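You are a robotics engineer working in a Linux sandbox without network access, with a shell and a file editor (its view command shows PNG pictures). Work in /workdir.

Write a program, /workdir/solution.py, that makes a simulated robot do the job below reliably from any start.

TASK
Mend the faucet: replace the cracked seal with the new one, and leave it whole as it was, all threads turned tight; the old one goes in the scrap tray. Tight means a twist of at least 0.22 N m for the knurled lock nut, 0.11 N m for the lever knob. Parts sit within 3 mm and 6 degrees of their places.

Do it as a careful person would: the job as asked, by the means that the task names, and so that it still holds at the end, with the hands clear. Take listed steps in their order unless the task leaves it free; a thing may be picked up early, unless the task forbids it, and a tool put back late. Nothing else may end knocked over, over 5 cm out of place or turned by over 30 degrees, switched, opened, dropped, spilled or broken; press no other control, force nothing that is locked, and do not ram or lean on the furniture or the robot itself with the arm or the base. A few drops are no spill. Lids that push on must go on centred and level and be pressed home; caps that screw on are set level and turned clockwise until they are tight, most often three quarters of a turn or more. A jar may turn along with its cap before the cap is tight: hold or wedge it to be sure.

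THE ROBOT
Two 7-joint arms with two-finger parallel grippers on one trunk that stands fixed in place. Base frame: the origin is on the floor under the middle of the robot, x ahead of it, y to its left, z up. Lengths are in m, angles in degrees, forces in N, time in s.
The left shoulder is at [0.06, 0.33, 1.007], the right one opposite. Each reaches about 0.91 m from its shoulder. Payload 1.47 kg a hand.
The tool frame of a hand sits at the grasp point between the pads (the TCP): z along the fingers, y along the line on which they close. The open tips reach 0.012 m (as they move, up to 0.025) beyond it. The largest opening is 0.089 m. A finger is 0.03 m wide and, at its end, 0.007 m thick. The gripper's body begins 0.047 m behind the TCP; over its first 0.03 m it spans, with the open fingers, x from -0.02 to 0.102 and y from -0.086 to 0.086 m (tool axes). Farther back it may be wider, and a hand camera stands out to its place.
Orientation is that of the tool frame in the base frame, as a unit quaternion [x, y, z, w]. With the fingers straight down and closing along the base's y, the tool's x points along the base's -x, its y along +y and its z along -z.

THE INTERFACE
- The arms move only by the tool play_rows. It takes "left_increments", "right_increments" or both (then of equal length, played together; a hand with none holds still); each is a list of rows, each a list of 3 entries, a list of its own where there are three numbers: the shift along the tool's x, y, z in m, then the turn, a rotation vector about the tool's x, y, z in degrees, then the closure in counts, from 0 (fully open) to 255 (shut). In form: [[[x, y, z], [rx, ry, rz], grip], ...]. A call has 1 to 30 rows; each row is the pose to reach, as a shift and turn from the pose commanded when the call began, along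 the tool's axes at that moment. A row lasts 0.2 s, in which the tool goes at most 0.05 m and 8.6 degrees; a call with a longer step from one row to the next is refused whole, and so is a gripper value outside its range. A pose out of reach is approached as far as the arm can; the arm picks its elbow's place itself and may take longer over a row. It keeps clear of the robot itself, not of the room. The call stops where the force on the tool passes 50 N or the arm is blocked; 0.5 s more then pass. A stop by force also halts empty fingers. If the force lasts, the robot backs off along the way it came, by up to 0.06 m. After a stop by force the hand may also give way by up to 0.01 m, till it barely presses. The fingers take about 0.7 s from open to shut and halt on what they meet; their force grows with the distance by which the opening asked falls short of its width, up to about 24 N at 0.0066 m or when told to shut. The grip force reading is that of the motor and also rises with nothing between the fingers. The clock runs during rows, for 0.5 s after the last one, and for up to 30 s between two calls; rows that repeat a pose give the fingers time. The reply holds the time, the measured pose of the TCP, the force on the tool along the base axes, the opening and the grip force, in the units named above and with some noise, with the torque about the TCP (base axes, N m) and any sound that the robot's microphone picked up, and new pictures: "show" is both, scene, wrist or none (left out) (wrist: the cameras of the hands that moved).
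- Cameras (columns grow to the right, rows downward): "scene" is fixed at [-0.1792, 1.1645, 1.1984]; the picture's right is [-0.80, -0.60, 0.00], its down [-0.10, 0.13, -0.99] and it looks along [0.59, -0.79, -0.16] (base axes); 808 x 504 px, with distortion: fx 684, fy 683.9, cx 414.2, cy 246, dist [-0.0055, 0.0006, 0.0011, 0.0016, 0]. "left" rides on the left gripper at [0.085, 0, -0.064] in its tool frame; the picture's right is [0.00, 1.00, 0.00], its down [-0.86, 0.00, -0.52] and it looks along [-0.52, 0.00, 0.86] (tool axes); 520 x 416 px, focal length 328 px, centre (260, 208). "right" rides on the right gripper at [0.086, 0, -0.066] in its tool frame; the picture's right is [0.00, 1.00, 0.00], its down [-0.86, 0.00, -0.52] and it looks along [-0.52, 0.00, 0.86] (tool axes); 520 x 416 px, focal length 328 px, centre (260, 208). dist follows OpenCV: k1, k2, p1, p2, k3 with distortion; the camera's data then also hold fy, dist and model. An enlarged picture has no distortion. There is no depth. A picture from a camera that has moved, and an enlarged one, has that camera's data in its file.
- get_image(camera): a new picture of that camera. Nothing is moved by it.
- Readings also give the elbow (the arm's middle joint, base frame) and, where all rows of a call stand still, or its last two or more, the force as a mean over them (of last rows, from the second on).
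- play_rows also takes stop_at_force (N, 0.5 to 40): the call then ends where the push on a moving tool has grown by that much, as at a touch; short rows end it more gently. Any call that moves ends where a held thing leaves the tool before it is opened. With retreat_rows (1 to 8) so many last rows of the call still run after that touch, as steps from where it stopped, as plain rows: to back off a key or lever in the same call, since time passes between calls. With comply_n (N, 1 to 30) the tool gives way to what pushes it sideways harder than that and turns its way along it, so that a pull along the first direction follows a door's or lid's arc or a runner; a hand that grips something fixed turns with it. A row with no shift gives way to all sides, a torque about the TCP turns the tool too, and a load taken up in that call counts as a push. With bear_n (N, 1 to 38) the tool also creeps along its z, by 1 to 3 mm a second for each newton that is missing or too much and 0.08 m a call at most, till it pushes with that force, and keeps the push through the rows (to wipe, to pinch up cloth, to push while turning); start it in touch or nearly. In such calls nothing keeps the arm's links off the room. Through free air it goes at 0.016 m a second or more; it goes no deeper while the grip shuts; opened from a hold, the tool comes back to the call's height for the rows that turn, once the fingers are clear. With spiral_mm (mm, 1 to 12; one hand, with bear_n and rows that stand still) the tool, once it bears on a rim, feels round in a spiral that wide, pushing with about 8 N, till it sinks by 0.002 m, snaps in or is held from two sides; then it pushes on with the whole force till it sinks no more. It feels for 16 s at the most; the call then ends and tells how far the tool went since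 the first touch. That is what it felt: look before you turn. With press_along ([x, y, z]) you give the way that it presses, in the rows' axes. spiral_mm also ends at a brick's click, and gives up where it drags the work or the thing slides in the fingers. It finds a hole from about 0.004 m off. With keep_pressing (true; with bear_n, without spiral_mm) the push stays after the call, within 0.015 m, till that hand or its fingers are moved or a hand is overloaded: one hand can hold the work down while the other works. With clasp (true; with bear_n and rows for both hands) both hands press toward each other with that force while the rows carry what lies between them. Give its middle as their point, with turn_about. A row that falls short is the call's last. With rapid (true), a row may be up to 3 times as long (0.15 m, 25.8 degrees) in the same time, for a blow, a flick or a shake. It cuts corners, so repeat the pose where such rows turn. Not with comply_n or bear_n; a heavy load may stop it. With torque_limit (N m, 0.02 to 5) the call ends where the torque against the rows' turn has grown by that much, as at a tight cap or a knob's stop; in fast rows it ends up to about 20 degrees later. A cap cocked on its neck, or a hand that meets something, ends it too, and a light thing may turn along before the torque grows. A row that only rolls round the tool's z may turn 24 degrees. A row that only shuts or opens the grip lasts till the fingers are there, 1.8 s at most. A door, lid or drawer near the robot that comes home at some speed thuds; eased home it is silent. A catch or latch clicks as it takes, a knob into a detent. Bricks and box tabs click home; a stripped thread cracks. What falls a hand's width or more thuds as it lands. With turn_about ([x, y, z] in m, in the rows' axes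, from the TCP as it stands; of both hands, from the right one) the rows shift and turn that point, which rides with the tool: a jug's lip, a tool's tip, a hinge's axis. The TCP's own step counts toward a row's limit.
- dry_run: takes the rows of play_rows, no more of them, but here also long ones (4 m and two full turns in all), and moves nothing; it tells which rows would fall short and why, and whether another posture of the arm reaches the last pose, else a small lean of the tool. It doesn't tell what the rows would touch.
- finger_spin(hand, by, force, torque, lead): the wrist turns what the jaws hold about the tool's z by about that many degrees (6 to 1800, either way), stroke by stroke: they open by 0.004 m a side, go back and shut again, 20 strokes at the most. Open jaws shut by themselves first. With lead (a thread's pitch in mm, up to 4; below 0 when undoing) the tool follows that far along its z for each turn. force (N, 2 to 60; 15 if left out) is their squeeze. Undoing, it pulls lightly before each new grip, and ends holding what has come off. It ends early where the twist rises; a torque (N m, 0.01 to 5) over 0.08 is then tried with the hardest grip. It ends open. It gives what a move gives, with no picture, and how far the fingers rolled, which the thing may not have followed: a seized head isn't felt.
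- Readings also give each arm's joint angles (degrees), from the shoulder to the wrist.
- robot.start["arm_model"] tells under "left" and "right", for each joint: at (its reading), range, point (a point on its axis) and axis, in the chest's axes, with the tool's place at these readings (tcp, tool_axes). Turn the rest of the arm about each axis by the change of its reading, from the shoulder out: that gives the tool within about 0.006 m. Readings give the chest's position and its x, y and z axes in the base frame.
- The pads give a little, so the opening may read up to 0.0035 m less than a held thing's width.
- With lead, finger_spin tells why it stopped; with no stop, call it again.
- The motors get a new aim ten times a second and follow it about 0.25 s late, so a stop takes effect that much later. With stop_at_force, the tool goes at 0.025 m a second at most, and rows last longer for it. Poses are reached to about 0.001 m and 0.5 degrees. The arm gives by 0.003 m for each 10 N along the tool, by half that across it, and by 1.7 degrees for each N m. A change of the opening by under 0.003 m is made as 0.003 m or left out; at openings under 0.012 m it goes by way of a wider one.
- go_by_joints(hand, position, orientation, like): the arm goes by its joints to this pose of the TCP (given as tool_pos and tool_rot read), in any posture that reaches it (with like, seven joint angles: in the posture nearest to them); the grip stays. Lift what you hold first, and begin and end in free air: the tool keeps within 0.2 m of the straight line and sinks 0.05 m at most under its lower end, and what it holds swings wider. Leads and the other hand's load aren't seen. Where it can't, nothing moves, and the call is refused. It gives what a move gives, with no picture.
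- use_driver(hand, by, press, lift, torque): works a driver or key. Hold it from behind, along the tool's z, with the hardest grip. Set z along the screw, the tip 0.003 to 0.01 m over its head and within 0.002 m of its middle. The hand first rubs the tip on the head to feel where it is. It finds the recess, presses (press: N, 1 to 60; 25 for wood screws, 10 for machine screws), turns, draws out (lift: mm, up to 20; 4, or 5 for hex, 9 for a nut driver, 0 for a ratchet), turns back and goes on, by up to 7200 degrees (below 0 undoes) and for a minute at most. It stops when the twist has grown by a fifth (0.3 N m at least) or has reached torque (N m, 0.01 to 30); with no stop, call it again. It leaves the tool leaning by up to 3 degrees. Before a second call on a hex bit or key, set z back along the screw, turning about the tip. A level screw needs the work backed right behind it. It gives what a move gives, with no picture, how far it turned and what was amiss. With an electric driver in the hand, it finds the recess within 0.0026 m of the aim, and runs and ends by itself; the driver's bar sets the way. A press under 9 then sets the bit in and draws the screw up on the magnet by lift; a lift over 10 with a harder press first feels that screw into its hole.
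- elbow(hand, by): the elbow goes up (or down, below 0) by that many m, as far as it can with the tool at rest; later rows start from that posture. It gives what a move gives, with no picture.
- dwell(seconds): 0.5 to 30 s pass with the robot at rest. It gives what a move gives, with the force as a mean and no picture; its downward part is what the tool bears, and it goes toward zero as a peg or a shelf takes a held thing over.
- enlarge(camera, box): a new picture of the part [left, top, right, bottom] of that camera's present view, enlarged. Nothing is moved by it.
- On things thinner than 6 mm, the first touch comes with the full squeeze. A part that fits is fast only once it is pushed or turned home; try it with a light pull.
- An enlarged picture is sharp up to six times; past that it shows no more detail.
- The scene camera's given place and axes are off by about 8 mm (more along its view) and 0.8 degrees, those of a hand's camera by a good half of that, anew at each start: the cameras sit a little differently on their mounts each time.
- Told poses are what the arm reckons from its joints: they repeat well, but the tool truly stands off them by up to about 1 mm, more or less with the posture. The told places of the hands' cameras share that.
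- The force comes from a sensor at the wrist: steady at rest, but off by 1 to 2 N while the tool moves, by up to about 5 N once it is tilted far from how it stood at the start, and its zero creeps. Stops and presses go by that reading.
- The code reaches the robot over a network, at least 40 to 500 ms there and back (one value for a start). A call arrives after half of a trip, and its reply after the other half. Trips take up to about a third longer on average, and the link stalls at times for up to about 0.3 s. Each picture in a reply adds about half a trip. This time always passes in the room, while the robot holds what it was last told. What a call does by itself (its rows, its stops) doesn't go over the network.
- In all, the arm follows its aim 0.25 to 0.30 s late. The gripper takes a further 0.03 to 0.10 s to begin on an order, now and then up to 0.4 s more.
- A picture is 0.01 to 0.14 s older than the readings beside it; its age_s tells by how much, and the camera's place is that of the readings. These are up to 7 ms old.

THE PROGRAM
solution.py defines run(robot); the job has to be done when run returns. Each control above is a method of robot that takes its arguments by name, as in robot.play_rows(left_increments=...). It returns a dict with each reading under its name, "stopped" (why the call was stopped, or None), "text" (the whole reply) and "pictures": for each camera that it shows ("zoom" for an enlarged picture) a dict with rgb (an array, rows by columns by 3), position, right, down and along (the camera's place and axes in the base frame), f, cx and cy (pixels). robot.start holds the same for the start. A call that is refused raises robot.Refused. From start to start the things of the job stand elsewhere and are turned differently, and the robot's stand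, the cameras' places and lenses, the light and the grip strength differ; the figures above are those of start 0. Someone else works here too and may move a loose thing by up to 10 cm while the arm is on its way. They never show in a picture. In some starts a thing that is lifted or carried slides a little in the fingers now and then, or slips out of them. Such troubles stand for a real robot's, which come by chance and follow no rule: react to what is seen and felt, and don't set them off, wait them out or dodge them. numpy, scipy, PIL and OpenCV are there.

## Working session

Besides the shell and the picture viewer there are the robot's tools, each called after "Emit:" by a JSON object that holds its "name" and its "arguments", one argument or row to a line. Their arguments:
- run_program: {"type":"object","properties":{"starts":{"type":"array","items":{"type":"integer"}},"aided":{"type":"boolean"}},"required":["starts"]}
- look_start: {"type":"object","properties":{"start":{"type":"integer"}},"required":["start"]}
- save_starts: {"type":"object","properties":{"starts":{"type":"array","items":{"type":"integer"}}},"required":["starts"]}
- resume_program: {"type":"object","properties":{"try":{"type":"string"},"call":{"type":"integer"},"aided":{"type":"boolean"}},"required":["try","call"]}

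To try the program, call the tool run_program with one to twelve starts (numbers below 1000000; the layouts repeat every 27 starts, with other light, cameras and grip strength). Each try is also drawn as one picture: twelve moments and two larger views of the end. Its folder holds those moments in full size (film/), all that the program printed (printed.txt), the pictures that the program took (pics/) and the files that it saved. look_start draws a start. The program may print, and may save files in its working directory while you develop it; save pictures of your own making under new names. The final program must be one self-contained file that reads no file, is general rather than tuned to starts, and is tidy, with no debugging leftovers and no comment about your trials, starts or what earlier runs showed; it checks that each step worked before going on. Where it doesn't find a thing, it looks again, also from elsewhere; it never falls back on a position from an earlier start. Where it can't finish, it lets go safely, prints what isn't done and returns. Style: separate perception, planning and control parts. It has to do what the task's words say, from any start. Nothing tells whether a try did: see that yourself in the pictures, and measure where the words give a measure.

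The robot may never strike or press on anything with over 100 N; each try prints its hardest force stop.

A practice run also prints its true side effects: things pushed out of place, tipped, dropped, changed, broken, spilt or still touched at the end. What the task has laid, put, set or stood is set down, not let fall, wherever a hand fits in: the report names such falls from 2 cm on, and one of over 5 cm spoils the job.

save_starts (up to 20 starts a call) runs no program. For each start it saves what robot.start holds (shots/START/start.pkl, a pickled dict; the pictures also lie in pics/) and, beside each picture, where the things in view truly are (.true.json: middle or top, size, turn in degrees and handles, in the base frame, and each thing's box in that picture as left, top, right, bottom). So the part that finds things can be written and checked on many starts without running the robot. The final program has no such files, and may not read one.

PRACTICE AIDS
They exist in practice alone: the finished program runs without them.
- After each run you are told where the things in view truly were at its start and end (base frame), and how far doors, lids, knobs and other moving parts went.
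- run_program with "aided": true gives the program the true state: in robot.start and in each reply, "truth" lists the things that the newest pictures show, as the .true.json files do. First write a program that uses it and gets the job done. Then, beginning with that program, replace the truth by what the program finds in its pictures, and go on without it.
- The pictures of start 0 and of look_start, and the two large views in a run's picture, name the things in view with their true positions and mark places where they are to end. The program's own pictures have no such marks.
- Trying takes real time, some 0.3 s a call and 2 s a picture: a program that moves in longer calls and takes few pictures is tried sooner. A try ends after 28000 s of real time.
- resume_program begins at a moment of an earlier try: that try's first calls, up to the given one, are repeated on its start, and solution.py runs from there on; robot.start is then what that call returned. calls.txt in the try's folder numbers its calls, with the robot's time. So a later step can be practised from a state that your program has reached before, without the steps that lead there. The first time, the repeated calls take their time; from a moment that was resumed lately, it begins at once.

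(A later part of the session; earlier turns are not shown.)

```bash
cd /workdir/dev; cat src/c_perception.py
```

```text
# =============================================================================
# Perception
# =============================================================================

def camera_pose(picture):
    axes = np.array([picture["right"], picture["down"], picture["along"]], float).T
    return Pose(picture["position"], Rotation.from_matrix(axes).as_matrix())


class View:
    """One picture with its camera's pose, the pose and opening of the hand, and the table's tint in that camera."""

    def __init__(self, picture, pose, tool=None, opening=FULL_OPENING, wood=None):
        self.pose, self.tool, self.opening, self.wood = pose, tool, opening, wood
        self.focal = np.array([picture["f"], picture.get("fy", picture["f"])], float)
        self.centre = np.array([picture["cx"], picture["cy"]], float) - 0.5
        rgb = np.asarray(picture["rgb"])
        if picture.get("dist") is not None:
            matrix = np.array([[self.focal[0], 0, self.centre[0]], [0, self.focal[1], self.centre[1]], [0, 0, 1]])
            rgb = cv2.undistort(rgb, matrix, np.array(picture["dist"], float))
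        self.rgb = rgb.astype(np.float32)
        self.size = np.array(rgb.shape[1::-1])
        self.tensors = {}

    def project(self, points):
        local = self.pose.to_local(points)
        return self.centre + self.focal * local[..., :2] / np.maximum(local[..., 2:], 1e-3)

    def ray(self, pixel):
        return unit(self.pose.axes @ np.r_[(np.asarray(pixel) - self.centre) / self.focal, 1])

    def on_level(self, pixel, z):
        ray = self.ray(pixel)
        return self.pose.origin + ray * (z - self.pose.origin[2]) / ray[2]

    def scale(self, point):
        """Pixels per m at the point."""
        return self.focal[0] / max(self.pose.to_local(point)[2], 0.02)

    def shows(self, points, border=2):
        pixels = self.project(points)
        return np.all((pixels >= border) & (pixels < self.size - 1 - border), axis=-1)


class HandCamera:
    """A hand's camera: where it is told to sit on the tool, and where it has been found to sit."""

    def __init__(self, picture, tool):
        self.told_mount = tool.inverse() * camera_pose(picture)
        self.mount = self.told_mount
        self.lens = View(picture, Pose())
        self.wood = None

    def view(self, picture, opening):
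        tool = camera_pose(picture) * self.told_mount.inverse()
        return View(picture, tool * self.mount, tool, opening, self.wood)

    def box_around(self, tool, point, radius):
        """The part of the picture that shows a ball around the point, or None if that is most of it."""
        local = (tool * self.mount).to_local(point)
        size = self.lens.size
        half = max(self.lens.scale(local) * radius / unit(local)[2], size[1] / 12) * size / size[1]
        if half[1] > 0.45 * size[1]:
            return None
        middle = np.clip(self.lens.project(local), half, size - half)
        return [int(v) for v in np.round(np.r_[middle - half, middle + half])]

    def tool_for(self, point, distance, yaw, tilt):
        """The tool pose from which the camera looks right at the point."""
        axes = tool_axes(yaw, tilt)
        return Pose(point - axes @ self.mount.to_world([0, 0, distance]), axes)


def speckle_map(view):
    """High where the picture is finely speckled in all directions, as the stone slab is."""
    grey = cv2.GaussianBlur(view.rgb.mean(2), (0, 0), 0.7)
    fine = np.sqrt(np.maximum(cv2.cornerMinEigenVal(grey, 3, 3), 0))
    coarse = cv2.GaussianBlur(grey, (0, 0), 3)
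    edges = np.hypot(cv2.Sobel(coarse, -1, 1, 0), cv2.Sobel(coarse, -1, 0, 1)) / 8
    low = ndimage.percentile_filter((fine - 0.85 * edges)[::2, ::2], 15, size=8)
    return cv2.GaussianBlur(cv2.resize(low, tuple(int(v) for v in view.size)), (0, 0), 6)


def slab_pixel(view):
    """The middle of the speckled slab in the picture, or None."""
    speckle = speckle_map(view)
    if speckle.max() < 0.8:
        return None
    rows, columns = np.nonzero(speckle > 0.4 * speckle.max())
    pixels, peak = np.c_[columns, rows], np.unravel_index(speckle.argmax(), speckle.shape)[::-1]
    return pixels[np.linalg.norm(pixels - peak, axis=1) < 110].mean(0)


def meeting_point(origins, rays):
    """The point nearest to all rays, and its largest distance from one."""
    across = np.eye(3) - np.einsum("ni,nj->nij", rays, rays)
    point = np.linalg.lstsq(across.sum(0), np.einsum("nij,nj->i", across, origins), rcond=None)[0]
    return point, np.linalg.norm(np.einsum("nij,nj->ni", across, point - origins), axis=1).max()


def redness(rgb):
    red, green, blue = np.moveaxis(rgb, -1, 0)
    return np.minimum(2 * (red - green), red + blue - 2 * green) / (red + green + blue + 40)


def red_dot_pixel(view, guess, reach):
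    """Where the knob's red dot is in the picture, within `reach` of the guess, or None."""
    scale = view.scale(guess)
    radius = 0.0062 * scale
    shrink = max(1.0, radius / 6)
    red = cv2.resize(redness(cv2.GaussianBlur(view.rgb, (0, 0), 0.5 + shrink / 2)), None, fx=1 / shrink, fy=1 / shrink)
    radius /= shrink
    half = int(2.3 * radius) + 1
    distance = np.hypot(*np.mgrid[-half:half + 1, -half:half + 1])
    core = (distance < 0.75 * radius).astype(np.float32)
    around = cv2.dilate(cv2.blur(red, (3, 3)), ((distance > 1.8 * radius) & (distance < 2.3 * radius)).astype(np.uint8))
    score = cv2.filter2D(red, -1, core / core.sum()) - np.maximum(around, 0)
    pixels = (np.stack(np.mgrid[:red.shape[0], :red.shape[1]][::-1], -1) + 0.5) * shrink - 0.5
    score[np.linalg.norm(pixels - view.project(guess), axis=-1) > reach * scale] = -1
    best = np.unravel_index(score.argmax(), score.shape)
    trace('dot score', score[best])
    return pixels[best] if score[best] > 0.03 else None


def edge_tensor(view, blur):
    """Products of the colour picture's slopes, scaled so that an edge gives about its relative contrast."""
    blur = round(2 ** (round(2 * np.log2(blur)) / 2), 2)
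    if blur not in view.tensors:
        smooth = cv2.GaussianBlur(view.rgb, (0, 0), blur)
        level = cv2.GaussianBlur(view.rgb.mean(2), (0, 0), 3 + 2 * blur) + 30
        gain = (2.5 * (blur + 0.7) / 8 / level)[..., None]
        dx, dy = cv2.Sobel(smooth, -1, 1, 0) * gain, cv2.Sobel(smooth, -1, 0, 1) * gain
        view.tensors[blur] = np.dstack([(dx * dx).mean(2), (dx * dy).mean(2), (dy * dy).mean(2)])
    return view.tensors[blur]


def sample(image, pixels):
    flat = pixels.reshape(-1, 2).astype(np.float32)
    padded = np.vstack([flat, np.zeros((-len(flat) % 1024, 2), np.float32)]).reshape(-1, 1024, 2)
    values = cv2.remap(image, padded, None, cv2.INTER_LINEAR)
    return values.reshape(-1, *image.shape[2:])[:len(flat)].reshape(*pixels.shape[:-1], *image.shape[2:])


def inside_fingers(points, opening):
    """Whether points of the tool frame lie in a finger."""
    outward, back = np.abs(points[..., 1]) - opening / 2, tip_reach(opening) - points[..., 2]
    return (np.abs(points[..., 0]) < PAD_HALF_WIDTH + 0.001) & (back > -0.001) & (outward > -0.0005) \
        & (outward < 0.01 + 0.5 * back)


def hidden(view, points, bodies=()):
    """Whether the fingers or the bodies, given as (shape, pose), hide each point from the camera."""
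    steps = np.r_[np.arange(0.0005, 0.01, 0.0005), np.arange(0.01, 0.16, 0.0015)]
    rays = points[:, None] + unit(view.pose.origin - points)[:, None] * steps[:, None]
    blocked = np.zeros(rays.shape[:2], bool)
    for shape, pose in bodies:
        blocked |= shape.contains(pose.to_local(rays))
    covered = blocked.any(1)
    if view.tool is not None:
        depths = np.arange(0.03, 0.125, 0.002)
        near = view.pose.origin + unit(points - view.pose.origin)[:, None] * depths[:, None]
        ahead = depths < np.linalg.norm(points - view.pose.origin, axis=1)[:, None]
        covered |= (inside_fingers(view.tool.to_local(near), view.opening) & ahead).any(1)
    return covered | ~view.shows(points, 3)


def edge_support(view, points, directions, pose, twists, blur, contrast):
    """For each twist of the pose, how well the picture's edges lie on the given ones (0 to 1)."""
    tensor, scores = edge_tensor(view, blur), []
    for chunk in np.array_split(twists, 1 + len(twists) * len(points) // 400000):
        axes = Rotation.from_rotvec(chunk[:, 3:], degrees=True).as_matrix() @ pose.axes
        world = points @ axes.transpose(0, 2, 1) + (pose.origin + chunk[:, :3])[:, None]
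        pixels = view.project(world)
        u, v = np.moveaxis(unit(view.project(world + 1e-4 * directions @ axes.transpose(0, 2, 1)) - pixels), -1, 0)
        xx, xy, yy = np.moveaxis(sample(tensor, pixels), -1, 0)
        along = np.maximum(xx * u * u + 2 * xy * u * v + yy * v * v, 0)
        across = np.maximum(xx + yy - along, 0)
        scores.append(((np.sqrt(across) - np.sqrt(along)) / (np.sqrt(xx + yy) + contrast)).mean(1))
    return np.concatenate(scores)


@dataclass
class Fit:
    pose: Pose
    score: float


def slide(vector):
    return np.r_[vector, 0, 0, 0]


def swivel(vector, about=(0, 0, 0)):
    """A turn by the rotation vector about a point that is given relative to the pose's origin."""
    return np.r_[np.cross(about, np.radians(vector)), vector]


def level_slides(reach):
    return [slide([reach, 0, 0]), slide([0, reach, 0])]


def fit_shape(view, shape, guess, freedoms, bodies=(), contrast=0.12, budget=6000, trials=4, accept=None, costs=None):
    """Moves the shape from the guess, by up to each of the twists `freedoms`, until its edges lie on the picture's.

    `costs` are taken off the score for the full use of each freedom; `accept` can turn down a pose.
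    """
    def scores_of(shares, blur):
        support = edge_support(view, points, directions, guess, shares @ freedoms, max(1, blur), contrast)
        return support if costs is None else support - np.abs(shares) @ costs

    def visible(pose):
        points, directions = shape.edges(pose.to_local(view.pose.origin))
        seen = ~hidden(view, pose.to_world(points), [(shape, pose), *bodies])
        return points[seen], directions[seen]

    points, directions = visible(guess)
    if len(points) < 10:
        return Fit(guess, 0.0)
    freedoms, home = np.array(freedoms, float), view.project(guess.to_world(points))
    travel = np.array([np.percentile(np.linalg.norm(view.project(guess.nudged(twist / 50).to_world(points)) - home, axis=1), 90)
                       for twist in freedoms]) * 50 + 1e-6
    pitch = 1.5
    while np.prod(2 * np.ceil(travel / pitch) + 1) > budget:
        pitch *= 1.15
    counts = np.ceil(travel / pitch).astype(int)
    grid = np.stack(np.meshgrid(*[np.arange(-n, n + 1) / n for n in counts], indexing="ij"), -1)
    shares = grid.reshape(-1, len(counts))
    scores = scores_of(shares, 0.55 * pitch)
    peaks = np.flatnonzero(ndimage.maximum_filter(scores.reshape(grid.shape[:-1]), 3).ravel() == scores)
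    around = np.stack(np.meshgrid(*[[0, -1, 1]] * len(counts)), -1).reshape(-1, len(counts))
    best = Fit(guess, 0.0)
    for peak in peaks[np.argsort(-scores[peaks])][:trials]:
        share, step = shares[peak], pitch * 0.7
        points, directions = visible(guess.nudged(share @ freedoms))
        if len(points) < 10:
            continue
        while step > 0.06:
            for _ in range(6):
                tried = np.clip(share + around * step / travel, -1.15, 1.15)
                support = scores_of(tried, 0.8 * step)
                share = tried[support.argmax()]
                if support.argmax() == 0:
                    break
            step /= 2
        pose = guess.nudged(share @ freedoms)
        if support.max() > best.score and (accept is None or accept(pose)):
            best = Fit(pose, float(support.max()))
    return best


def sight_dot(view, guess, reach):
    """The exact pixel of the middle of the knob's red dot, or None."""
    pixel = red_dot_pixel(view, guess, reach)
    if pixel is None:
        return None
    rough = view.pose.origin + view.ray(pixel) * np.linalg.norm(guess - view.pose.origin)
    freedoms = [slide(0.003 * view.pose.axes[:, 0]), slide(0.003 * view.pose.axes[:, 1]),
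                slide(0.1 * (rough - view.pose.origin))]
    fit = fit_shape(view, DOT, Pose(rough), freedoms)
    trace('dot fit', fit.score, np.linalg.norm(fit.pose.origin - view.pose.origin) / np.linalg.norm(guess - view.pose.origin))
    return view.project(fit.pose.origin) if fit.score > 0.3 else None


def calibrate(camera, sightings, dot, height=None):
    """Finds the camera's true mount and the dot's place from (view, pixel) pairs. Returns the dot and the misfit."""
    def misses(values):
        mount, point = camera.told_mount.nudged(values[:6]), values[6:]
        errors = []
        for view, pixel in sightings:
            local = (view.tool * mount).to_local(point)
            errors.append((local[:2] - local[2] * (pixel - view.centre) / view.focal) / (0.003 * local[2]))
        errors += [values[:3] / 0.005, values[3:6] / 0.5, [0.0 if height is None else (point[2] - height) / 0.0001]]
        return np.concatenate(errors)

    result = least_squares(misses, np.r_[np.zeros(6), dot], x_scale=[1e-3] * 3 + [1] * 3 + [1e-3] * 3, loss="soft_l1")
    camera.mount = camera.told_mount.nudged(result.x[:6])
    trace('mount', result.x[:3] * 1000, result.x[3:6], 'dot', result.x[6:], 'res', result.fun[:-7].round(1))
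    return result.x[6:], float(np.median(np.abs(result.fun[:-7])))


def tints(rgb):
    """Warmth, greenness and brightness on a log scale; shadows hardly change the first two."""
    red, green, blue = np.moveaxis(np.log(rgb + 8), -1, 0)
    return np.stack([red - blue, 2 * green - red - blue, green], -1)


def circle(pose, radius, height, count=48):
    return pose.to_world(radius * heading(np.arange(count) * 360 / count) + UP * height)


def table_tint(view, foot):
    points = np.vstack([circle(Pose(foot), radius, 0) for radius in np.arange(0.1, 0.2, 0.01)])
    return np.median(tints(sample(view.rgb, view.project(points[~hidden(view, points)]))), axis=0) * [1, 1, 0]


def has_colour(view, part, pose, bodies=()):
    """Whether the picture has the part's colour where the part would show it; glare on metal passes too."""
    points = circle(pose, *part.swatch)
    points = points[~hidden(view, points, bodies)]
    around = circle(pose, part.shape.radius + 0.012, 0)
    around = around[~hidden(view, around, [(part.shape, pose)])]
    if len(points) < 8 or len(around) < 4:
        return False
    rgb = sample(view.rgb, view.project(points))
    if np.median(rgb.max(1)) > 243 and not part.rubber:
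        return True
    colour = np.median(tints(rgb), axis=0) - view.wood
    colour[2] -= np.median(tints(sample(view.rgb, view.project(around)))[:, 2])
    view.colour = colour
    return all(low <= value <= high for value, (low, high) in zip(colour, part.colour))


def bare_wood(view, points):
    """Whether the picture shows plain table at each of these points of the table's plane."""
    if "wood" not in view.tensors:
        tint = tints(cv2.GaussianBlur(view.rgb, (0, 0), 1.2)) - view.wood
        tensor = edge_tensor(view, 1.4)
        plain = (tint[..., 0] > -0.16) & (tint[..., 0] < 0.27) & (np.abs(tint[..., 1]) < 0.11) \
            & (tensor[..., 0] + tensor[..., 2] < 0.4 ** 2)
        view.tensors["wood"] = plain.astype(np.float32)
    return sample(view.tensors["wood"], view.project(points)) > 0.5


class TableMap:
    """Where the table has been seen bare, on a grid around the faucet."""

    CELL, HALF = 0.004, 130

    def __init__(self, foot):
        self.foot = foot
        steps = np.arange(-self.HALF, self.HALF + 1) * self.CELL
        self.points = foot + np.stack(np.meshgrid(steps, steps, [0.0], indexing="ij"), -1)[:, :, 0]
        self.bare = np.zeros(self.points.shape[:2], bool)
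        self.room = np.zeros(self.bare.shape)

    def _update(self):
        cluttered = ndimage.label(~self.bare)[0]
        specks = np.bincount(cluttered.ravel())[cluttered] <= 4
        self.room = ndimage.distance_transform_edt(self.bare | specks) * self.CELL

    def add(self, view):
        self.bare |= bare_wood(view, self.points)
        self._update()

    def revise(self, view, spot, radius, bodies):
        near = np.linalg.norm(self.points - spot, axis=-1) < radius
        points = self.points[near]
        self.bare[near] = np.where(hidden(view, points, bodies), self.bare[near], bare_wood(view, points))
        self._update()

    def room_at(self, points):
        """How far the bare table reaches around each point."""
        cells = np.round((np.asarray(points) - self.foot)[..., :2] / self.CELL).astype(int) + self.HALF
        return self.room[tuple(np.moveaxis(np.clip(cells, 0, 2 * self.HALF), -1, 0))]


def fit_yaw(view, shape, guess, reach, bodies=()):
    return fit_shape(view, shape, guess, [swivel(UP * reach)], bodies)


def find_tray(view, table_z):
    """The tray's pose if the picture shows all of it, else None."""
    tint = tints(cv2.GaussianBlur(view.rgb, (0, 0), 1.0)) - view.wood
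    red = ((tint[..., 1] < -0.22) & (tint[..., 0] > -0.1)).astype(np.uint8)
    red = cv2.morphologyEx(red, cv2.MORPH_OPEN, np.ones((3, 3), np.uint8))
    best = Fit(None, 0.2)
    for contour in cv2.findContours(red, cv2.RETR_EXTERNAL, cv2.CHAIN_APPROX_SIMPLE)[0]:
        corners = np.array([view.on_level(pixel, table_z + TRAY_RIM) for pixel in cv2.convexHull(contour)[:, 0]])
        (x, y), sides, yaw = cv2.minAreaRect((corners[:, :2] * 1000).astype(np.float32))
        if 80 < min(sides) and max(sides) < 150:
            fit = fit_shape(view, TRAY, upright([x / 1000, y / 1000, table_z], yaw), [*level_slides(0.015), swivel(UP * 8)])
            trace('tray', sides, fit.pose, fit.score)
            best = max(best, fit, key=lambda found: found.score)
    return best.pose


def find_lying(view, part, guess, reach, bodies=()):
    """The pose of the part where it lies flat within `reach` of the guess, or None."""
    def accept(pose):
        return has_colour(view, part, pose, bodies)

    wide = reach > 0.03
    fit = fit_shape(view, LEVER_HUB if part is LEVER else part.shape, guess, level_slides(reach), bodies,
                    budget=25000 if wide else 6000, trials=10 if wide else 4, accept=accept)
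    if part is LEVER and fit.score:
        fit = fit_yaw(view, HANDLE, fit.pose, 180, bodies)
        fit = fit_shape(view, part.shape, fit.pose, [*level_slides(0.002), swivel(UP * 3)], bodies)
    trace('lying', part.name, fit.pose, fit.score, accept(fit.pose), getattr(view, 'colour', None))
    return fit.pose if fit.score > 0.22 else None


def fit_held(view, shape, held, reach, swing, pivot=None, bodies=()):
    """Fits a held thing, which can slide between the pads and swing about their axis; poses are in the tool frame."""
    guess, across = view.tool * held, view.tool.axes[:, 1]
    ray = unit(guess.origin - view.pose.origin)
    about = UP * 0 if pivot is None else view.tool.to_world(pivot) - guess.origin
    freedoms = [slide(reach * ray), slide(reach * unit(np.cross(across, ray))), swivel(swing * across, about),
                slide(0.0006 * across)]
    cost = min(0.06, 10 * reach)
    fit = fit_shape(view, shape, guess, freedoms, bodies, costs=[cost, cost, 0.02, 0])
    return Fit(view.tool.inverse() * fit.pose, fit.score)
```

```bash
cd /workdir/dev; cat src/d_planning.py src/e_control.py
```

```text
# =============================================================================
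# Planning
# =============================================================================

class Chain:
    """Kinematics of one arm, for many poses at once."""

    def __init__(self, model, chest):
        self.rest = np.array(model["at"], float)
        self.limits = np.array(model["range"], float)
        self.points = chest.to_world(model["point"])
        self.directions = unit(model["axis"]) @ chest.axes.T
        self.tcp = chest.to_world(model["tcp"])
        self.axes = chest.axes @ Rotation.from_matrix(np.array(model["tool_axes"]).T).as_matrix()
        self.shoulder = self.points[0]
        self.sense = np.sign(self.directions[0, 2])

    def forward(self, joints):
        rotation, shift = np.tile(np.eye(3), (len(joints), 1, 1)), np.zeros((len(joints), 3))
        points, directions = [], []
        for i in range(7):
            point, direction = rotation @ self.points[i] + shift, rotation @ self.directions[i]
            step = Rotation.from_rotvec(direction * (joints[:, [i]] - self.rest[i]), degrees=True).as_matrix()
            rotation, shift = step @ rotation, np.einsum("nij,nj->ni", step, shift - point) + point
            points.append(point)
            directions.append(direction)
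        return rotation @ self.tcp + shift, rotation @ self.axes, np.stack(points, 1), np.stack(directions, 1)

    def outward(self, point):
        """Azimuth of a point as seen from the shoulder."""
        return azimuth(point - self.shoulder)

    def unwound(self, pose):
        """The pose's angles, with the yaw counted the way the wrist can turn to it."""
        angles, outward = tool_angles(pose.axes), self.outward(pose.origin)
        angles[0] = outward + wrap(angles[0] - outward)
        return angles

    def line(self, begin, end, shares):
        """Poses on the straight way from one pose to another."""
        first, last = self.unwound(begin), self.unwound(end)
        return [Pose(begin.origin + share * (end.origin - begin.origin), tool_axes(*(first + share * (last - first))))
                for share in shares]

    def solve(self, poses):
        """Elbow-up joint angles for each pose, and how many degrees each keeps from trouble (below 0: no use)."""
        origins, axes = np.array([p.origin for p in poses]), np.array([p.axes for p in poses])
        joints = np.array([[self.sense * self.outward(p.origin), 30, 0, 80, 0, 70,
                            self.sense * (self.outward(p.origin) - self.unwound(p)[0])] for p in poses])
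        weights = np.array([1, 1, 0.02, 1, 1, 1, 1])
        for _ in range(40):
            tcp, now, points, directions = self.forward(joints)
            error = np.c_[origins - tcp, 0.3 * Rotation.from_matrix(axes @ now.transpose(0, 2, 1)).as_rotvec()]
            jacobian = np.concatenate([np.cross(directions, tcp[:, None] - points), 0.3 * directions], 2)
            jacobian = jacobian.transpose(0, 2, 1) * weights
            pull = np.linalg.solve(jacobian @ jacobian.transpose(0, 2, 1) + 2e-4 * np.eye(6), error[..., None])
            step = np.degrees(np.einsum("nji,nj->ni", jacobian, pull[..., 0])) * weights
            joints += step * np.minimum(1, 20 / (np.abs(step).max(1, keepdims=True) + 1e-9))
        margin = np.minimum(joints - self.limits[:, 0], self.limits[:, 1] - joints).min(1) - 15
        margin = np.min([margin, joints[:, 5] - 20, joints[:, 3] - 29], axis=0)
        return joints, np.where(np.linalg.norm(error, axis=1) < 5e-4, margin, -99.0)


@dataclass
class Bench:
    """What is known of the work place. `foot` is the point of the table under the faucet's post."""
    foot: np.ndarray
    table: TableMap
    yaw: float = 0.0
    lever_yaw: float = 0.0
    spout_yaw: float = 0.0
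    peg: np.ndarray = None
    tray: Pose = None
    places: dict = field(default_factory=dict)

    def on_post(self, height, yaw=0.0):
        return upright(self.foot + UP * height, yaw)

    def seat(self, part):
        return self.on_post(part.seat, {LEVER: self.lever_yaw, SPOUT: self.spout_yaw}.get(part, 0.0))

    def blocks(self, skip=None):
        """What the hand has to keep off: rows of x, y, yaw, half length, half width, rounding and top."""
        faucet = upright(self.foot, self.yaw)
        boxes = [(faucet, 0, 0, 0.075, 0.055, 0, SLAB_TOP), (faucet, 0, 0, 0, 0, 0.019, POST_TOP),
                 (faucet, 0.052, 0, 0.017, 0.078, 0, 0.036), (faucet, -0.052, 0, 0.017, 0.078, 0, 0.036)]
        if self.peg is not None:
            peg = upright(self.peg, self.yaw)
            boxes += [(peg, 0, 0, 0.035, 0.035, 0, PEG_FOOT), (peg, 0, 0, 0, 0, 0.018, PEG_TOP)]
        if self.tray is not None and skip != "tray":
            boxes.append((self.tray, 0, 0, 0.053, 0.053, 0.003, TRAY_RIM))
        for part, pose in self.places.items():
            if part is not skip:
                boxes.append((pose, 0, 0, 0, 0, part.shape.radius, part.shape.height))
                if part is LEVER:
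                    boxes.append((pose, 0.05, 0, 0.033, 0.009, 0, 0.023))
                if part is SPOUT:
                    boxes += [(pose, d, 0, 0.01, 0, 0.012, tube_point(d)[2] + 0.015) for d in np.arange(0.04, 0.19, 0.028)]
        return np.array([[*pose.to_world([x, y, 0])[:2], pose.yaw, length, width, rounding, pose.origin[2] + top]
                         for pose, x, y, length, width, rounding, top in boxes])


def clearance(balls, blocks):
    """For each set of balls (x, y, z, radius), the least distance from the blocks."""
    offset = balls[..., None, :2] - blocks[:, :2]
    along = heading(blocks[:, 2])
    local = np.stack([(offset * along[:, :2]).sum(-1), offset[..., 1] * along[:, 0] - offset[..., 0] * along[:, 1]], -1)
    beside = np.linalg.norm(np.maximum(np.abs(local) - blocks[:, 3:5], 0), axis=-1) - blocks[:, 5]
    above = balls[..., None, 2] - blocks[:, 6]
    distance = np.hypot(np.maximum(beside, 0), np.maximum(above, 0)) + np.minimum(np.maximum(beside, above), 0)
    return (distance - balls[..., None, 3]).min((-1, -2))


def finger_balls(opening):
    tip = tip_reach(opening)
    return np.array([(x, side * (opening / 2 + out), tip - back, radius) for side in (-1, 1) for x in (-0.011, 0, 0.011)
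                     for back, out, radius in ((0.004, 0.004, 0.004), (0.012, 0.005, 0.005), (0.024, 0.007, 0.007),
                                               (0.038, 0.008, 0.009), (0.054, 0.013, 0.011))])


def body_balls(opening):
    balls = [(0, side * (0.052 + opening / 4), -0.066, 0.013) for side in (-1, 1)]
    balls += [(0, y, -0.067, 0.02) for y in (-0.035, 0, 0.035)]
    balls += [(x, y, -0.071, 0.02) for x in (0.05, 0.084) for y in (-0.012, 0.012)]
    balls += [(-0.005, y, -0.11, 0.042) for y in (-0.02, 0.02)]
    return np.array(balls + [(0, 0, z, 0.052) for z in (-0.16, -0.2, -0.25)])


def part_balls(part):
    """Balls around a part, in its own frame."""
    balls = [(0, 0, part.shape.height / 2, part.shape.radius + 0.002)]
    if part is LEVER:
        balls += [(x, 0, 0.012, 0.014) for x in (0.035, 0.055, 0.073)]
    if part is SPOUT:
        balls += [(*tube_point(d), 0.014) for d in np.arange(0.04, 0.18, 0.025)] + [(0.18, 0, 0.08, 0.022)]
    return np.array(balls)


def placed(balls, poses):
    return np.array([np.c_[pose.to_world(balls[:, :3]), balls[:, 3]] for pose in poses])


def grip_pose(part, origin, yaw, tilt=0.0, lift=None):
    """The tool pose in which the pads hold a level part from its sides, their lowest corner `lift` over its underside."""
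    axes, slope = tool_axes(yaw, tilt), np.tan(np.radians(max(tilt, 1e-3)))
    behind = np.clip(0.002 * (1 / slope - slope), -0.012, PAD_HALF_WIDTH)
    corner = origin + UP * (part.grab if lift is None else lift) - behind * heading(yaw)
    return Pose(corner - axes @ [-PAD_HALF_WIDTH, 0, tip_reach(part.width)], axes)


SPOUT_HELD = tool_pose(tube_point(0.070), 180, 26).inverse()
STEEP = 65


@dataclass
class Hold:
    """A part in the jaws: its pose in the tool frame, and how the picture showed it when it was taken."""
    part: Part
    pose: Pose
    width: float
    seen: Fit = None

    def tool_at(self, pose):
        return pose * self.pose.inverse()


class Planner:
    """Chooses poses and ways for one arm."""

    def __init__(self, chain, camera, bench):
        self.chain, self.camera, self.bench = chain, camera, bench

    def gaps(self, poses, opening, skip=None, hold=None):
        """How far the hand, and what it holds, stays from the things on the bench in each pose."""
        blocks, body = self.bench.blocks(skip), placed(body_balls(opening), poses)
        gaps = np.min([clearance(placed(finger_balls(opening), poses), blocks), clearance(body, blocks) - 0.004,
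                       (body[..., 2] - body[..., 3]).min(1) - self.bench.foot[2]], axis=0)
        if hold is not None:
            gaps = np.minimum(gaps, clearance(placed(part_balls(hold.part), [p * hold.pose for p in poses]), blocks))
        return gaps

    def choose(self, poses, costs, gaps=None, rises=(0.0, 0.08), wanted=0.02):
        """The index of the best pose that the arm reaches, also when raised by each of the rises; or None."""
        costs = np.array(costs, float) + [abs(wrap(p.yaw - self.chain.outward(p.origin))) / 150 for p in poses]
        if gaps is not None:
            costs += np.where(gaps > 0.001, 4 * np.maximum(0, 1 - gaps / wanted) ** 2, np.inf)
        order = [i for i in np.argsort(costs) if np.isfinite(costs[i])]
        for first in range(0, len(order), 80):
            batch = order[first:first + 80]
            joints, margins = self.chain.solve([poses[i].shifted(UP * rise) for i in batch for rise in rises])
            margins = margins.reshape(len(batch), -1).min(1)
            folded = joints[:, 1].reshape(len(batch), -1).min(1) < 4
            total = np.where(margins > 0, costs[batch] + np.maximum(0, 1 - margins / 12) + 0.7 * folded, np.inf)
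            if np.isfinite(total.min()):
                return batch[total.argmin()]
        return None

    def _overhang(self, poses):
        """1 where the camera, low over the table, would hang over something that is not known to be bare."""
        return np.array([self.bench.table.room_at(p.to_world([0.1, 0, -0.05])) == 0 for p in poses], float)

    def _yaws(self, point, step=15):
        return self.chain.outward(point) + np.arange(-135, 136, step)

    def viewpoint(self, point, distance):
        """A pose from which the camera looks down on the point from about that far."""
        options = [(self.camera.tool_for(point, distance + more, yaw, tilt), abs(tilt - 31) / 10 + more * 15)
                   for yaw in self._yaws(point, 30) for tilt in (15, 31, 45, 60) for more in (0, 0.04, 0.08, 0.14)]
        poses, costs = zip(*options)
        best = self.choose(poses, costs, self.gaps(poses, FULL_OPENING) - 0.015, rises=(0.0,))
        return None if best is None else poses[best]

    def grasp(self, part, pose, opening):
        """The tool pose in which to take a lying part, upright if the arm reaches that; or None."""
        yaws = [pose.yaw, pose.yaw + 180] if part is LEVER else self._yaws(pose.origin)
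        options = [(grip_pose(part, pose.origin, yaw, tilt), (2 + tilt / 8) * (tilt > 0) + 0.6 * (yaw == pose.yaw + 180))
                   for yaw in yaws for tilt in (0, 8, 16, 25, 35, 45)]
        poses, costs = zip(*options)
        best = self.choose(poses, costs + 0.5 * self._overhang(poses), self.gaps(poses, opening, part), wanted=0.012)
        return None if best is None else poses[best]

    def parking(self, hold, keep_off=()):
        """A level pose on a bare place of the table for the held part, from where it can be taken upright."""
        bench, part = self.bench, hold.part
        spots = bench.table.points[::4, ::4].reshape(-1, 3)
        reach = np.linalg.norm((spots - self.chain.shoulder)[:, :2], axis=1)
        spots = spots[(bench.table.room_at(spots) > part.shape.radius + 0.012) & (reach > 0.42) & (reach < 0.66)]
        balls = part_balls(part)
        turns = range(-105, 106, 15) if part is LEVER else (-60, -30, 0, 30, 60)
        around = clearance(placed(balls[:1], [Pose(spot) for spot in spots]) * [1, 1, 0, 1], bench.blocks(part))
        costs = 3 * np.maximum(0, 1 - around / 0.05) + 3 * np.maximum(0, 1 - bench.table.room_at(spots) / 0.07) \
            + 6 * np.linalg.norm(spots - bench.foot, axis=1) + [sum(span(s, p) < 0.05 for p in keep_off) * 9 for s in spots]
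        poses, tools, totals = [], [], []
        for i in np.argsort(costs)[:60]:
            for angle in turns:
                tool = tool_pose(spots[i], self.chain.outward(spots[i]) + angle, tool_angles(hold.pose.axes.T)[1])
                pose = upright(spots[i], (tool * hold.pose).yaw)
                if np.all(bench.table.room_at(pose.to_world(balls[:, :3])) > balls[:, 3] + 0.008):
                    poses.append(pose)
                    tools.append(hold.tool_at(pose))
                    totals.append(costs[i])
        if not poses:
            return None
        gaps = np.minimum(self.gaps(tools, part.width + 0.02, part),
                          clearance(placed(balls, poses) * [1, 1, 0, 1], bench.blocks(part)) - 0.01)
        best = self.choose(tools, totals + 0.5 * self._overhang(tools), gaps, wanted=0.025)
        return None if best is None else poses[best]

    def peg_pose(self):
        """How the spout is to sit on its peg: in the arm's reach, and out of the way."""
        bench = self.bench
        poses = [upright(bench.peg + UP * PEG_FOOT, bench.spout_yaw + angle) for angle in range(-90, 91, 10)]
        tools = [pose * SPOUT_HELD.inverse() for pose in poses]
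        tubes = placed(part_balls(SPOUT)[2:], poses)
        loose = np.array([[*pose.origin[:2], 0, 0, 0, 0.09, 9] for pose in bench.places.values()
                          if span(pose.origin, bench.foot) > 0.03] + [[*bench.foot[:2], 0, 0, 0, 0.1, 9]])
        costs = [abs(wrap(pose.yaw - bench.spout_yaw)) / 45 for pose in poses] + 60 * np.maximum(0, -clearance(tubes, loose))
        gaps = np.minimum(self.gaps(tools, 0.04, SPOUT), clearance(tubes, bench.blocks(SPOUT)))
        best = self.choose(tools, costs, gaps, rises=(0.0, 0.2))
        return None if best is None else poses[best]

    def steep_yaw(self):
        """The side from which the steeply tilted hand gets at the seal's seat."""
        seat = self.bench.seat(OLD_SEAL).origin
        yaws = self._yaws(seat, 10)
        poses = [grip_pose(OLD_SEAL, seat, yaw, STEEP) for yaw in yaws]
        costs = [abs(abs(yaw - self.chain.outward(seat)) - 60) / 20 - 0.3 * np.sign(self.chain.outward(seat) - yaw)
                 * self.chain.sense for yaw in yaws]
        gaps = clearance(placed(body_balls(0.06)[-5:], poses), self.bench.blocks(OLD_SEAL))
        best = self.choose(poses, costs, gaps, rises=(0.0, 0.08, 0.17))
        return None if best is None else yaws[best]

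    def over_tray(self, held):
        """The tool pose in which the held seal lies on the middle of the tray's floor."""
        middle = self.bench.tray.origin + UP * (TRAY_FLOOR + 0.006)
        options = [(Pose(middle - tool_axes(yaw, tilt) @ held, tool_axes(yaw, tilt)), abs(tilt - 25) / 15)
                   for yaw in self._yaws(middle, 10) for tilt in (5, 15, 25, 33, 40, 46)]
        poses, costs = zip(*options)
        best = self.choose(poses, costs + 0.5 * self._overhang(poses), self.gaps(poses, 0.056, "tray"))
        return None if best is None else poses[best]

    def route(self, begin, end, opening, hold=None):
        """Poses by way of which the hand goes up, across and down, as low as the things on the bench allow."""
        low = max(begin.origin[2], end.origin[2], self.bench.foot[2] + 0.09)
        best, widest = None, -np.inf
        for pull in (0.0, 0.06, 0.12):
            for z in np.arange(low, max(low, self.bench.foot[2] + 0.31) + 0.001, 0.015):
                corners = [Pose(at_height(pose.origin - pull * heading(self.chain.outward(pose.origin)), z), pose.axes)
                           for pose in (begin, end)]
                way = self.chain.line(*corners, np.linspace(0, 1, 19))
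                ramps = [self.chain.line(pose, corner, (0.35, 0.7)) for pose, corner in zip((begin, end), corners)]
                gap = self.gaps(way + (sum(ramps, []) if pull else []), opening, hold and hold.part, hold).min()
                if gap > widest + 0.003 and self.chain.solve(way[::3])[1].min() > -3:
                    best, widest = corners, gap
                    if gap > 0.015:
                        return [*best, end]
            if widest > 0.004:
                break
        return None if best is None or widest < -0.002 else [*best, end]


# =============================================================================
# Control
# =============================================================================

class Arm:
    """One arm. It keeps track of the commanded pose, so that goals can be given in the base frame."""

    MAX_ROWS = 30

    def __init__(self, robot, side):
        self.robot, self.side = robot, side
        start = robot.start
        chest = Pose(start["chest position"], np.array(start["chest axes"]).T)
        self.chain = Chain(start["arm_model"][side], chest)
        self.grip = 0
        self._read(start)
        self._resync()
        self.camera = HandCamera(start["pictures"][side], self.pose)

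    def _read(self, reply):
        def get(name):
            return reply[f"{self.side}_{name}"]
        self.pose = Pose(get("tool_pos"), Rotation.from_quat(get("tool_rot")).as_matrix())
        self.force, self.torque = np.array(get("force")), np.array(get("torque"))
        self.width, self.joints = get("gripper_width"), np.array(get("joint angles"))
        self.stop_reason = reply["stopped"] or ""
        return reply

    def _resync(self):
        self.aim, self.doubt = self.pose, 1.0

    def _blend(self, distance):
        """Corrects the tracked command by the reading; `doubt` is its variance in units of the reading's."""
        self.doubt += 0.02 + (distance / 0.1) ** 2
        gain = self.doubt / (self.doubt + 1)
        miss = np.r_[self.pose.origin - self.aim.origin,
                     Rotation.from_matrix(self.pose.axes @ self.aim.axes.T).as_rotvec(degrees=True)]
        if np.linalg.norm(miss[:3]) > 0.002 or np.linalg.norm(miss[3:]) > 1.5:
            self._resync()
        else:
            self.aim, self.doubt = self.aim.nudged(gain * miss), gain

    def play(self, path, free=False, **options):
        """Plays poses as rows. Returns whether the move was stopped. `free`: the hand touches nothing."""
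        for first in range(0, len(path), self.MAX_ROWS):
            chunk, home = path[first:first + self.MAX_ROWS], self.aim.inverse()
            rows = [[step.origin.tolist(), Rotation.from_matrix(step.axes).as_rotvec(degrees=True).tolist(), self.grip]
                    for step in (home * pose for pose in chunk)]
            self._read(self.robot.play_rows(**{f"{self.side}_increments": rows}, **options))
            if self.stop_reason:
                self._resync()
                return True
            distance, self.aim = np.linalg.norm(rows[-1][0]), chunk[-1]
            if free:
                self._blend(distance)
        return False

    def _rows_needed(self, goal, step, turn_step):
        angles = np.abs(self.chain.unwound(goal) - self.chain.unwound(self.aim))
        return max(np.linalg.norm(goal.origin - self.aim.origin) / step, np.linalg.norm(angles) / turn_step, 1)

    def move(self, goal, step=0.04):
        """Goes to the goal through free air, starting and ending gently."""
        for _ in range(8):
            if self._rows_needed(goal, 3e-4, 0.25) <= 1:
                return
            count = int(np.ceil(1.5 * self._rows_needed(goal, step, 8))) + 1
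            part = min(1.0, 0.97 * self.MAX_ROWS / count) if count > self.MAX_ROWS else 1.0
            count = min(count, self.MAX_ROWS)
            ramp = np.arange(1, count + 1) / count
            stopped = self.play(self.chain.line(self.aim, goal, part * ramp ** 2 * (3 - 2 * ramp)), free=True)
            if stopped and "left the tool" not in self.stop_reason:
                raise Failure(f"the arm was stopped on its way ({self.stop_reason})")
        if self._rows_needed(goal, 0.003, 2) > 1:
            raise Failure("the arm does not reach its goal")

    def feel(self, goal, force, step=0.002):
        """Goes slowly toward the goal until the push grows by `force`. Returns whether it was stopped."""
        count = int(np.ceil(self._rows_needed(goal, step, 3)))
        return self.play(self.chain.line(self.aim, goal, np.arange(1, count + 1) / count), stop_at_force=force)

    def feel_along(self, shift, force, step=0.002):
        return self.feel(self.aim.shifted(np.array(shift, float)), force, step)

    def slide_to(self, origin):
        """Goes straight to the place without turning."""
        count = int(span(origin, self.aim.origin) / 0.03) + 3
        self.play([self.aim.shifted((origin - self.aim.origin) * i / count) for i in range(1, count + 1)], free=True)

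    def rise_to(self, z):
        if self.aim.origin[2] < z - 0.002:
            self.move(Pose(at_height(self.aim.origin, z), self.aim.axes))

    def roll(self, angle, rise=0.0, step=15, **options):
        """Rolls about the tool's z (clockwise from above when it points down) while it rises."""
        count = int(np.ceil(abs(angle) / step))
        return self.play([Pose(self.aim.origin + UP * rise * i / count, self.aim.axes @ turn("z", angle * i / count))
                          for i in range(1, count + 1)], **options)

    def jaws(self, opening):
        self.grip = int(np.clip(round(255 * (1 - opening / FULL_OPENING)), 0, 255))
        self.play([self.aim] * 2)

    def rest(self, seconds=0.5):
        self._read(self.robot.dwell(seconds=seconds))

    def swing_to(self, goal):
        """Goes to the goal by its joints, ending in the elbow-up posture."""
        joints, _ = self.chain.solve([goal])
        self._read(self.robot.go_by_joints(hand=self.side, position=goal.origin.tolist(), like=joints[0].tolist(),
                                           orientation=Rotation.from_matrix(goal.axes).as_quat().tolist()))
        self._resync()

    def spin(self, angle, lead, torque):
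        """Screws on what the jaws hold. Returns how far the fingers rolled."""
        reply = self._read(self.robot.finger_spin(hand=self.side, by=angle, lead=lead * 1000, torque=torque))
        self._resync()
        return abs(reply["fingers rolled"])

    def look(self):
        return self.camera.view(self.robot.get_image(camera=self.side)["pictures"][self.side], self.width)

    def look_at(self, point, radius):
        """An enlarged picture of what lies within `radius` of the point."""
        box = self.camera.box_around(self.pose, point, radius)
        if box is None:
            return self.look()
        return self.camera.view(self.robot.enlarge(camera=self.side, box=box)["pictures"]["zoom"], self.width)
```

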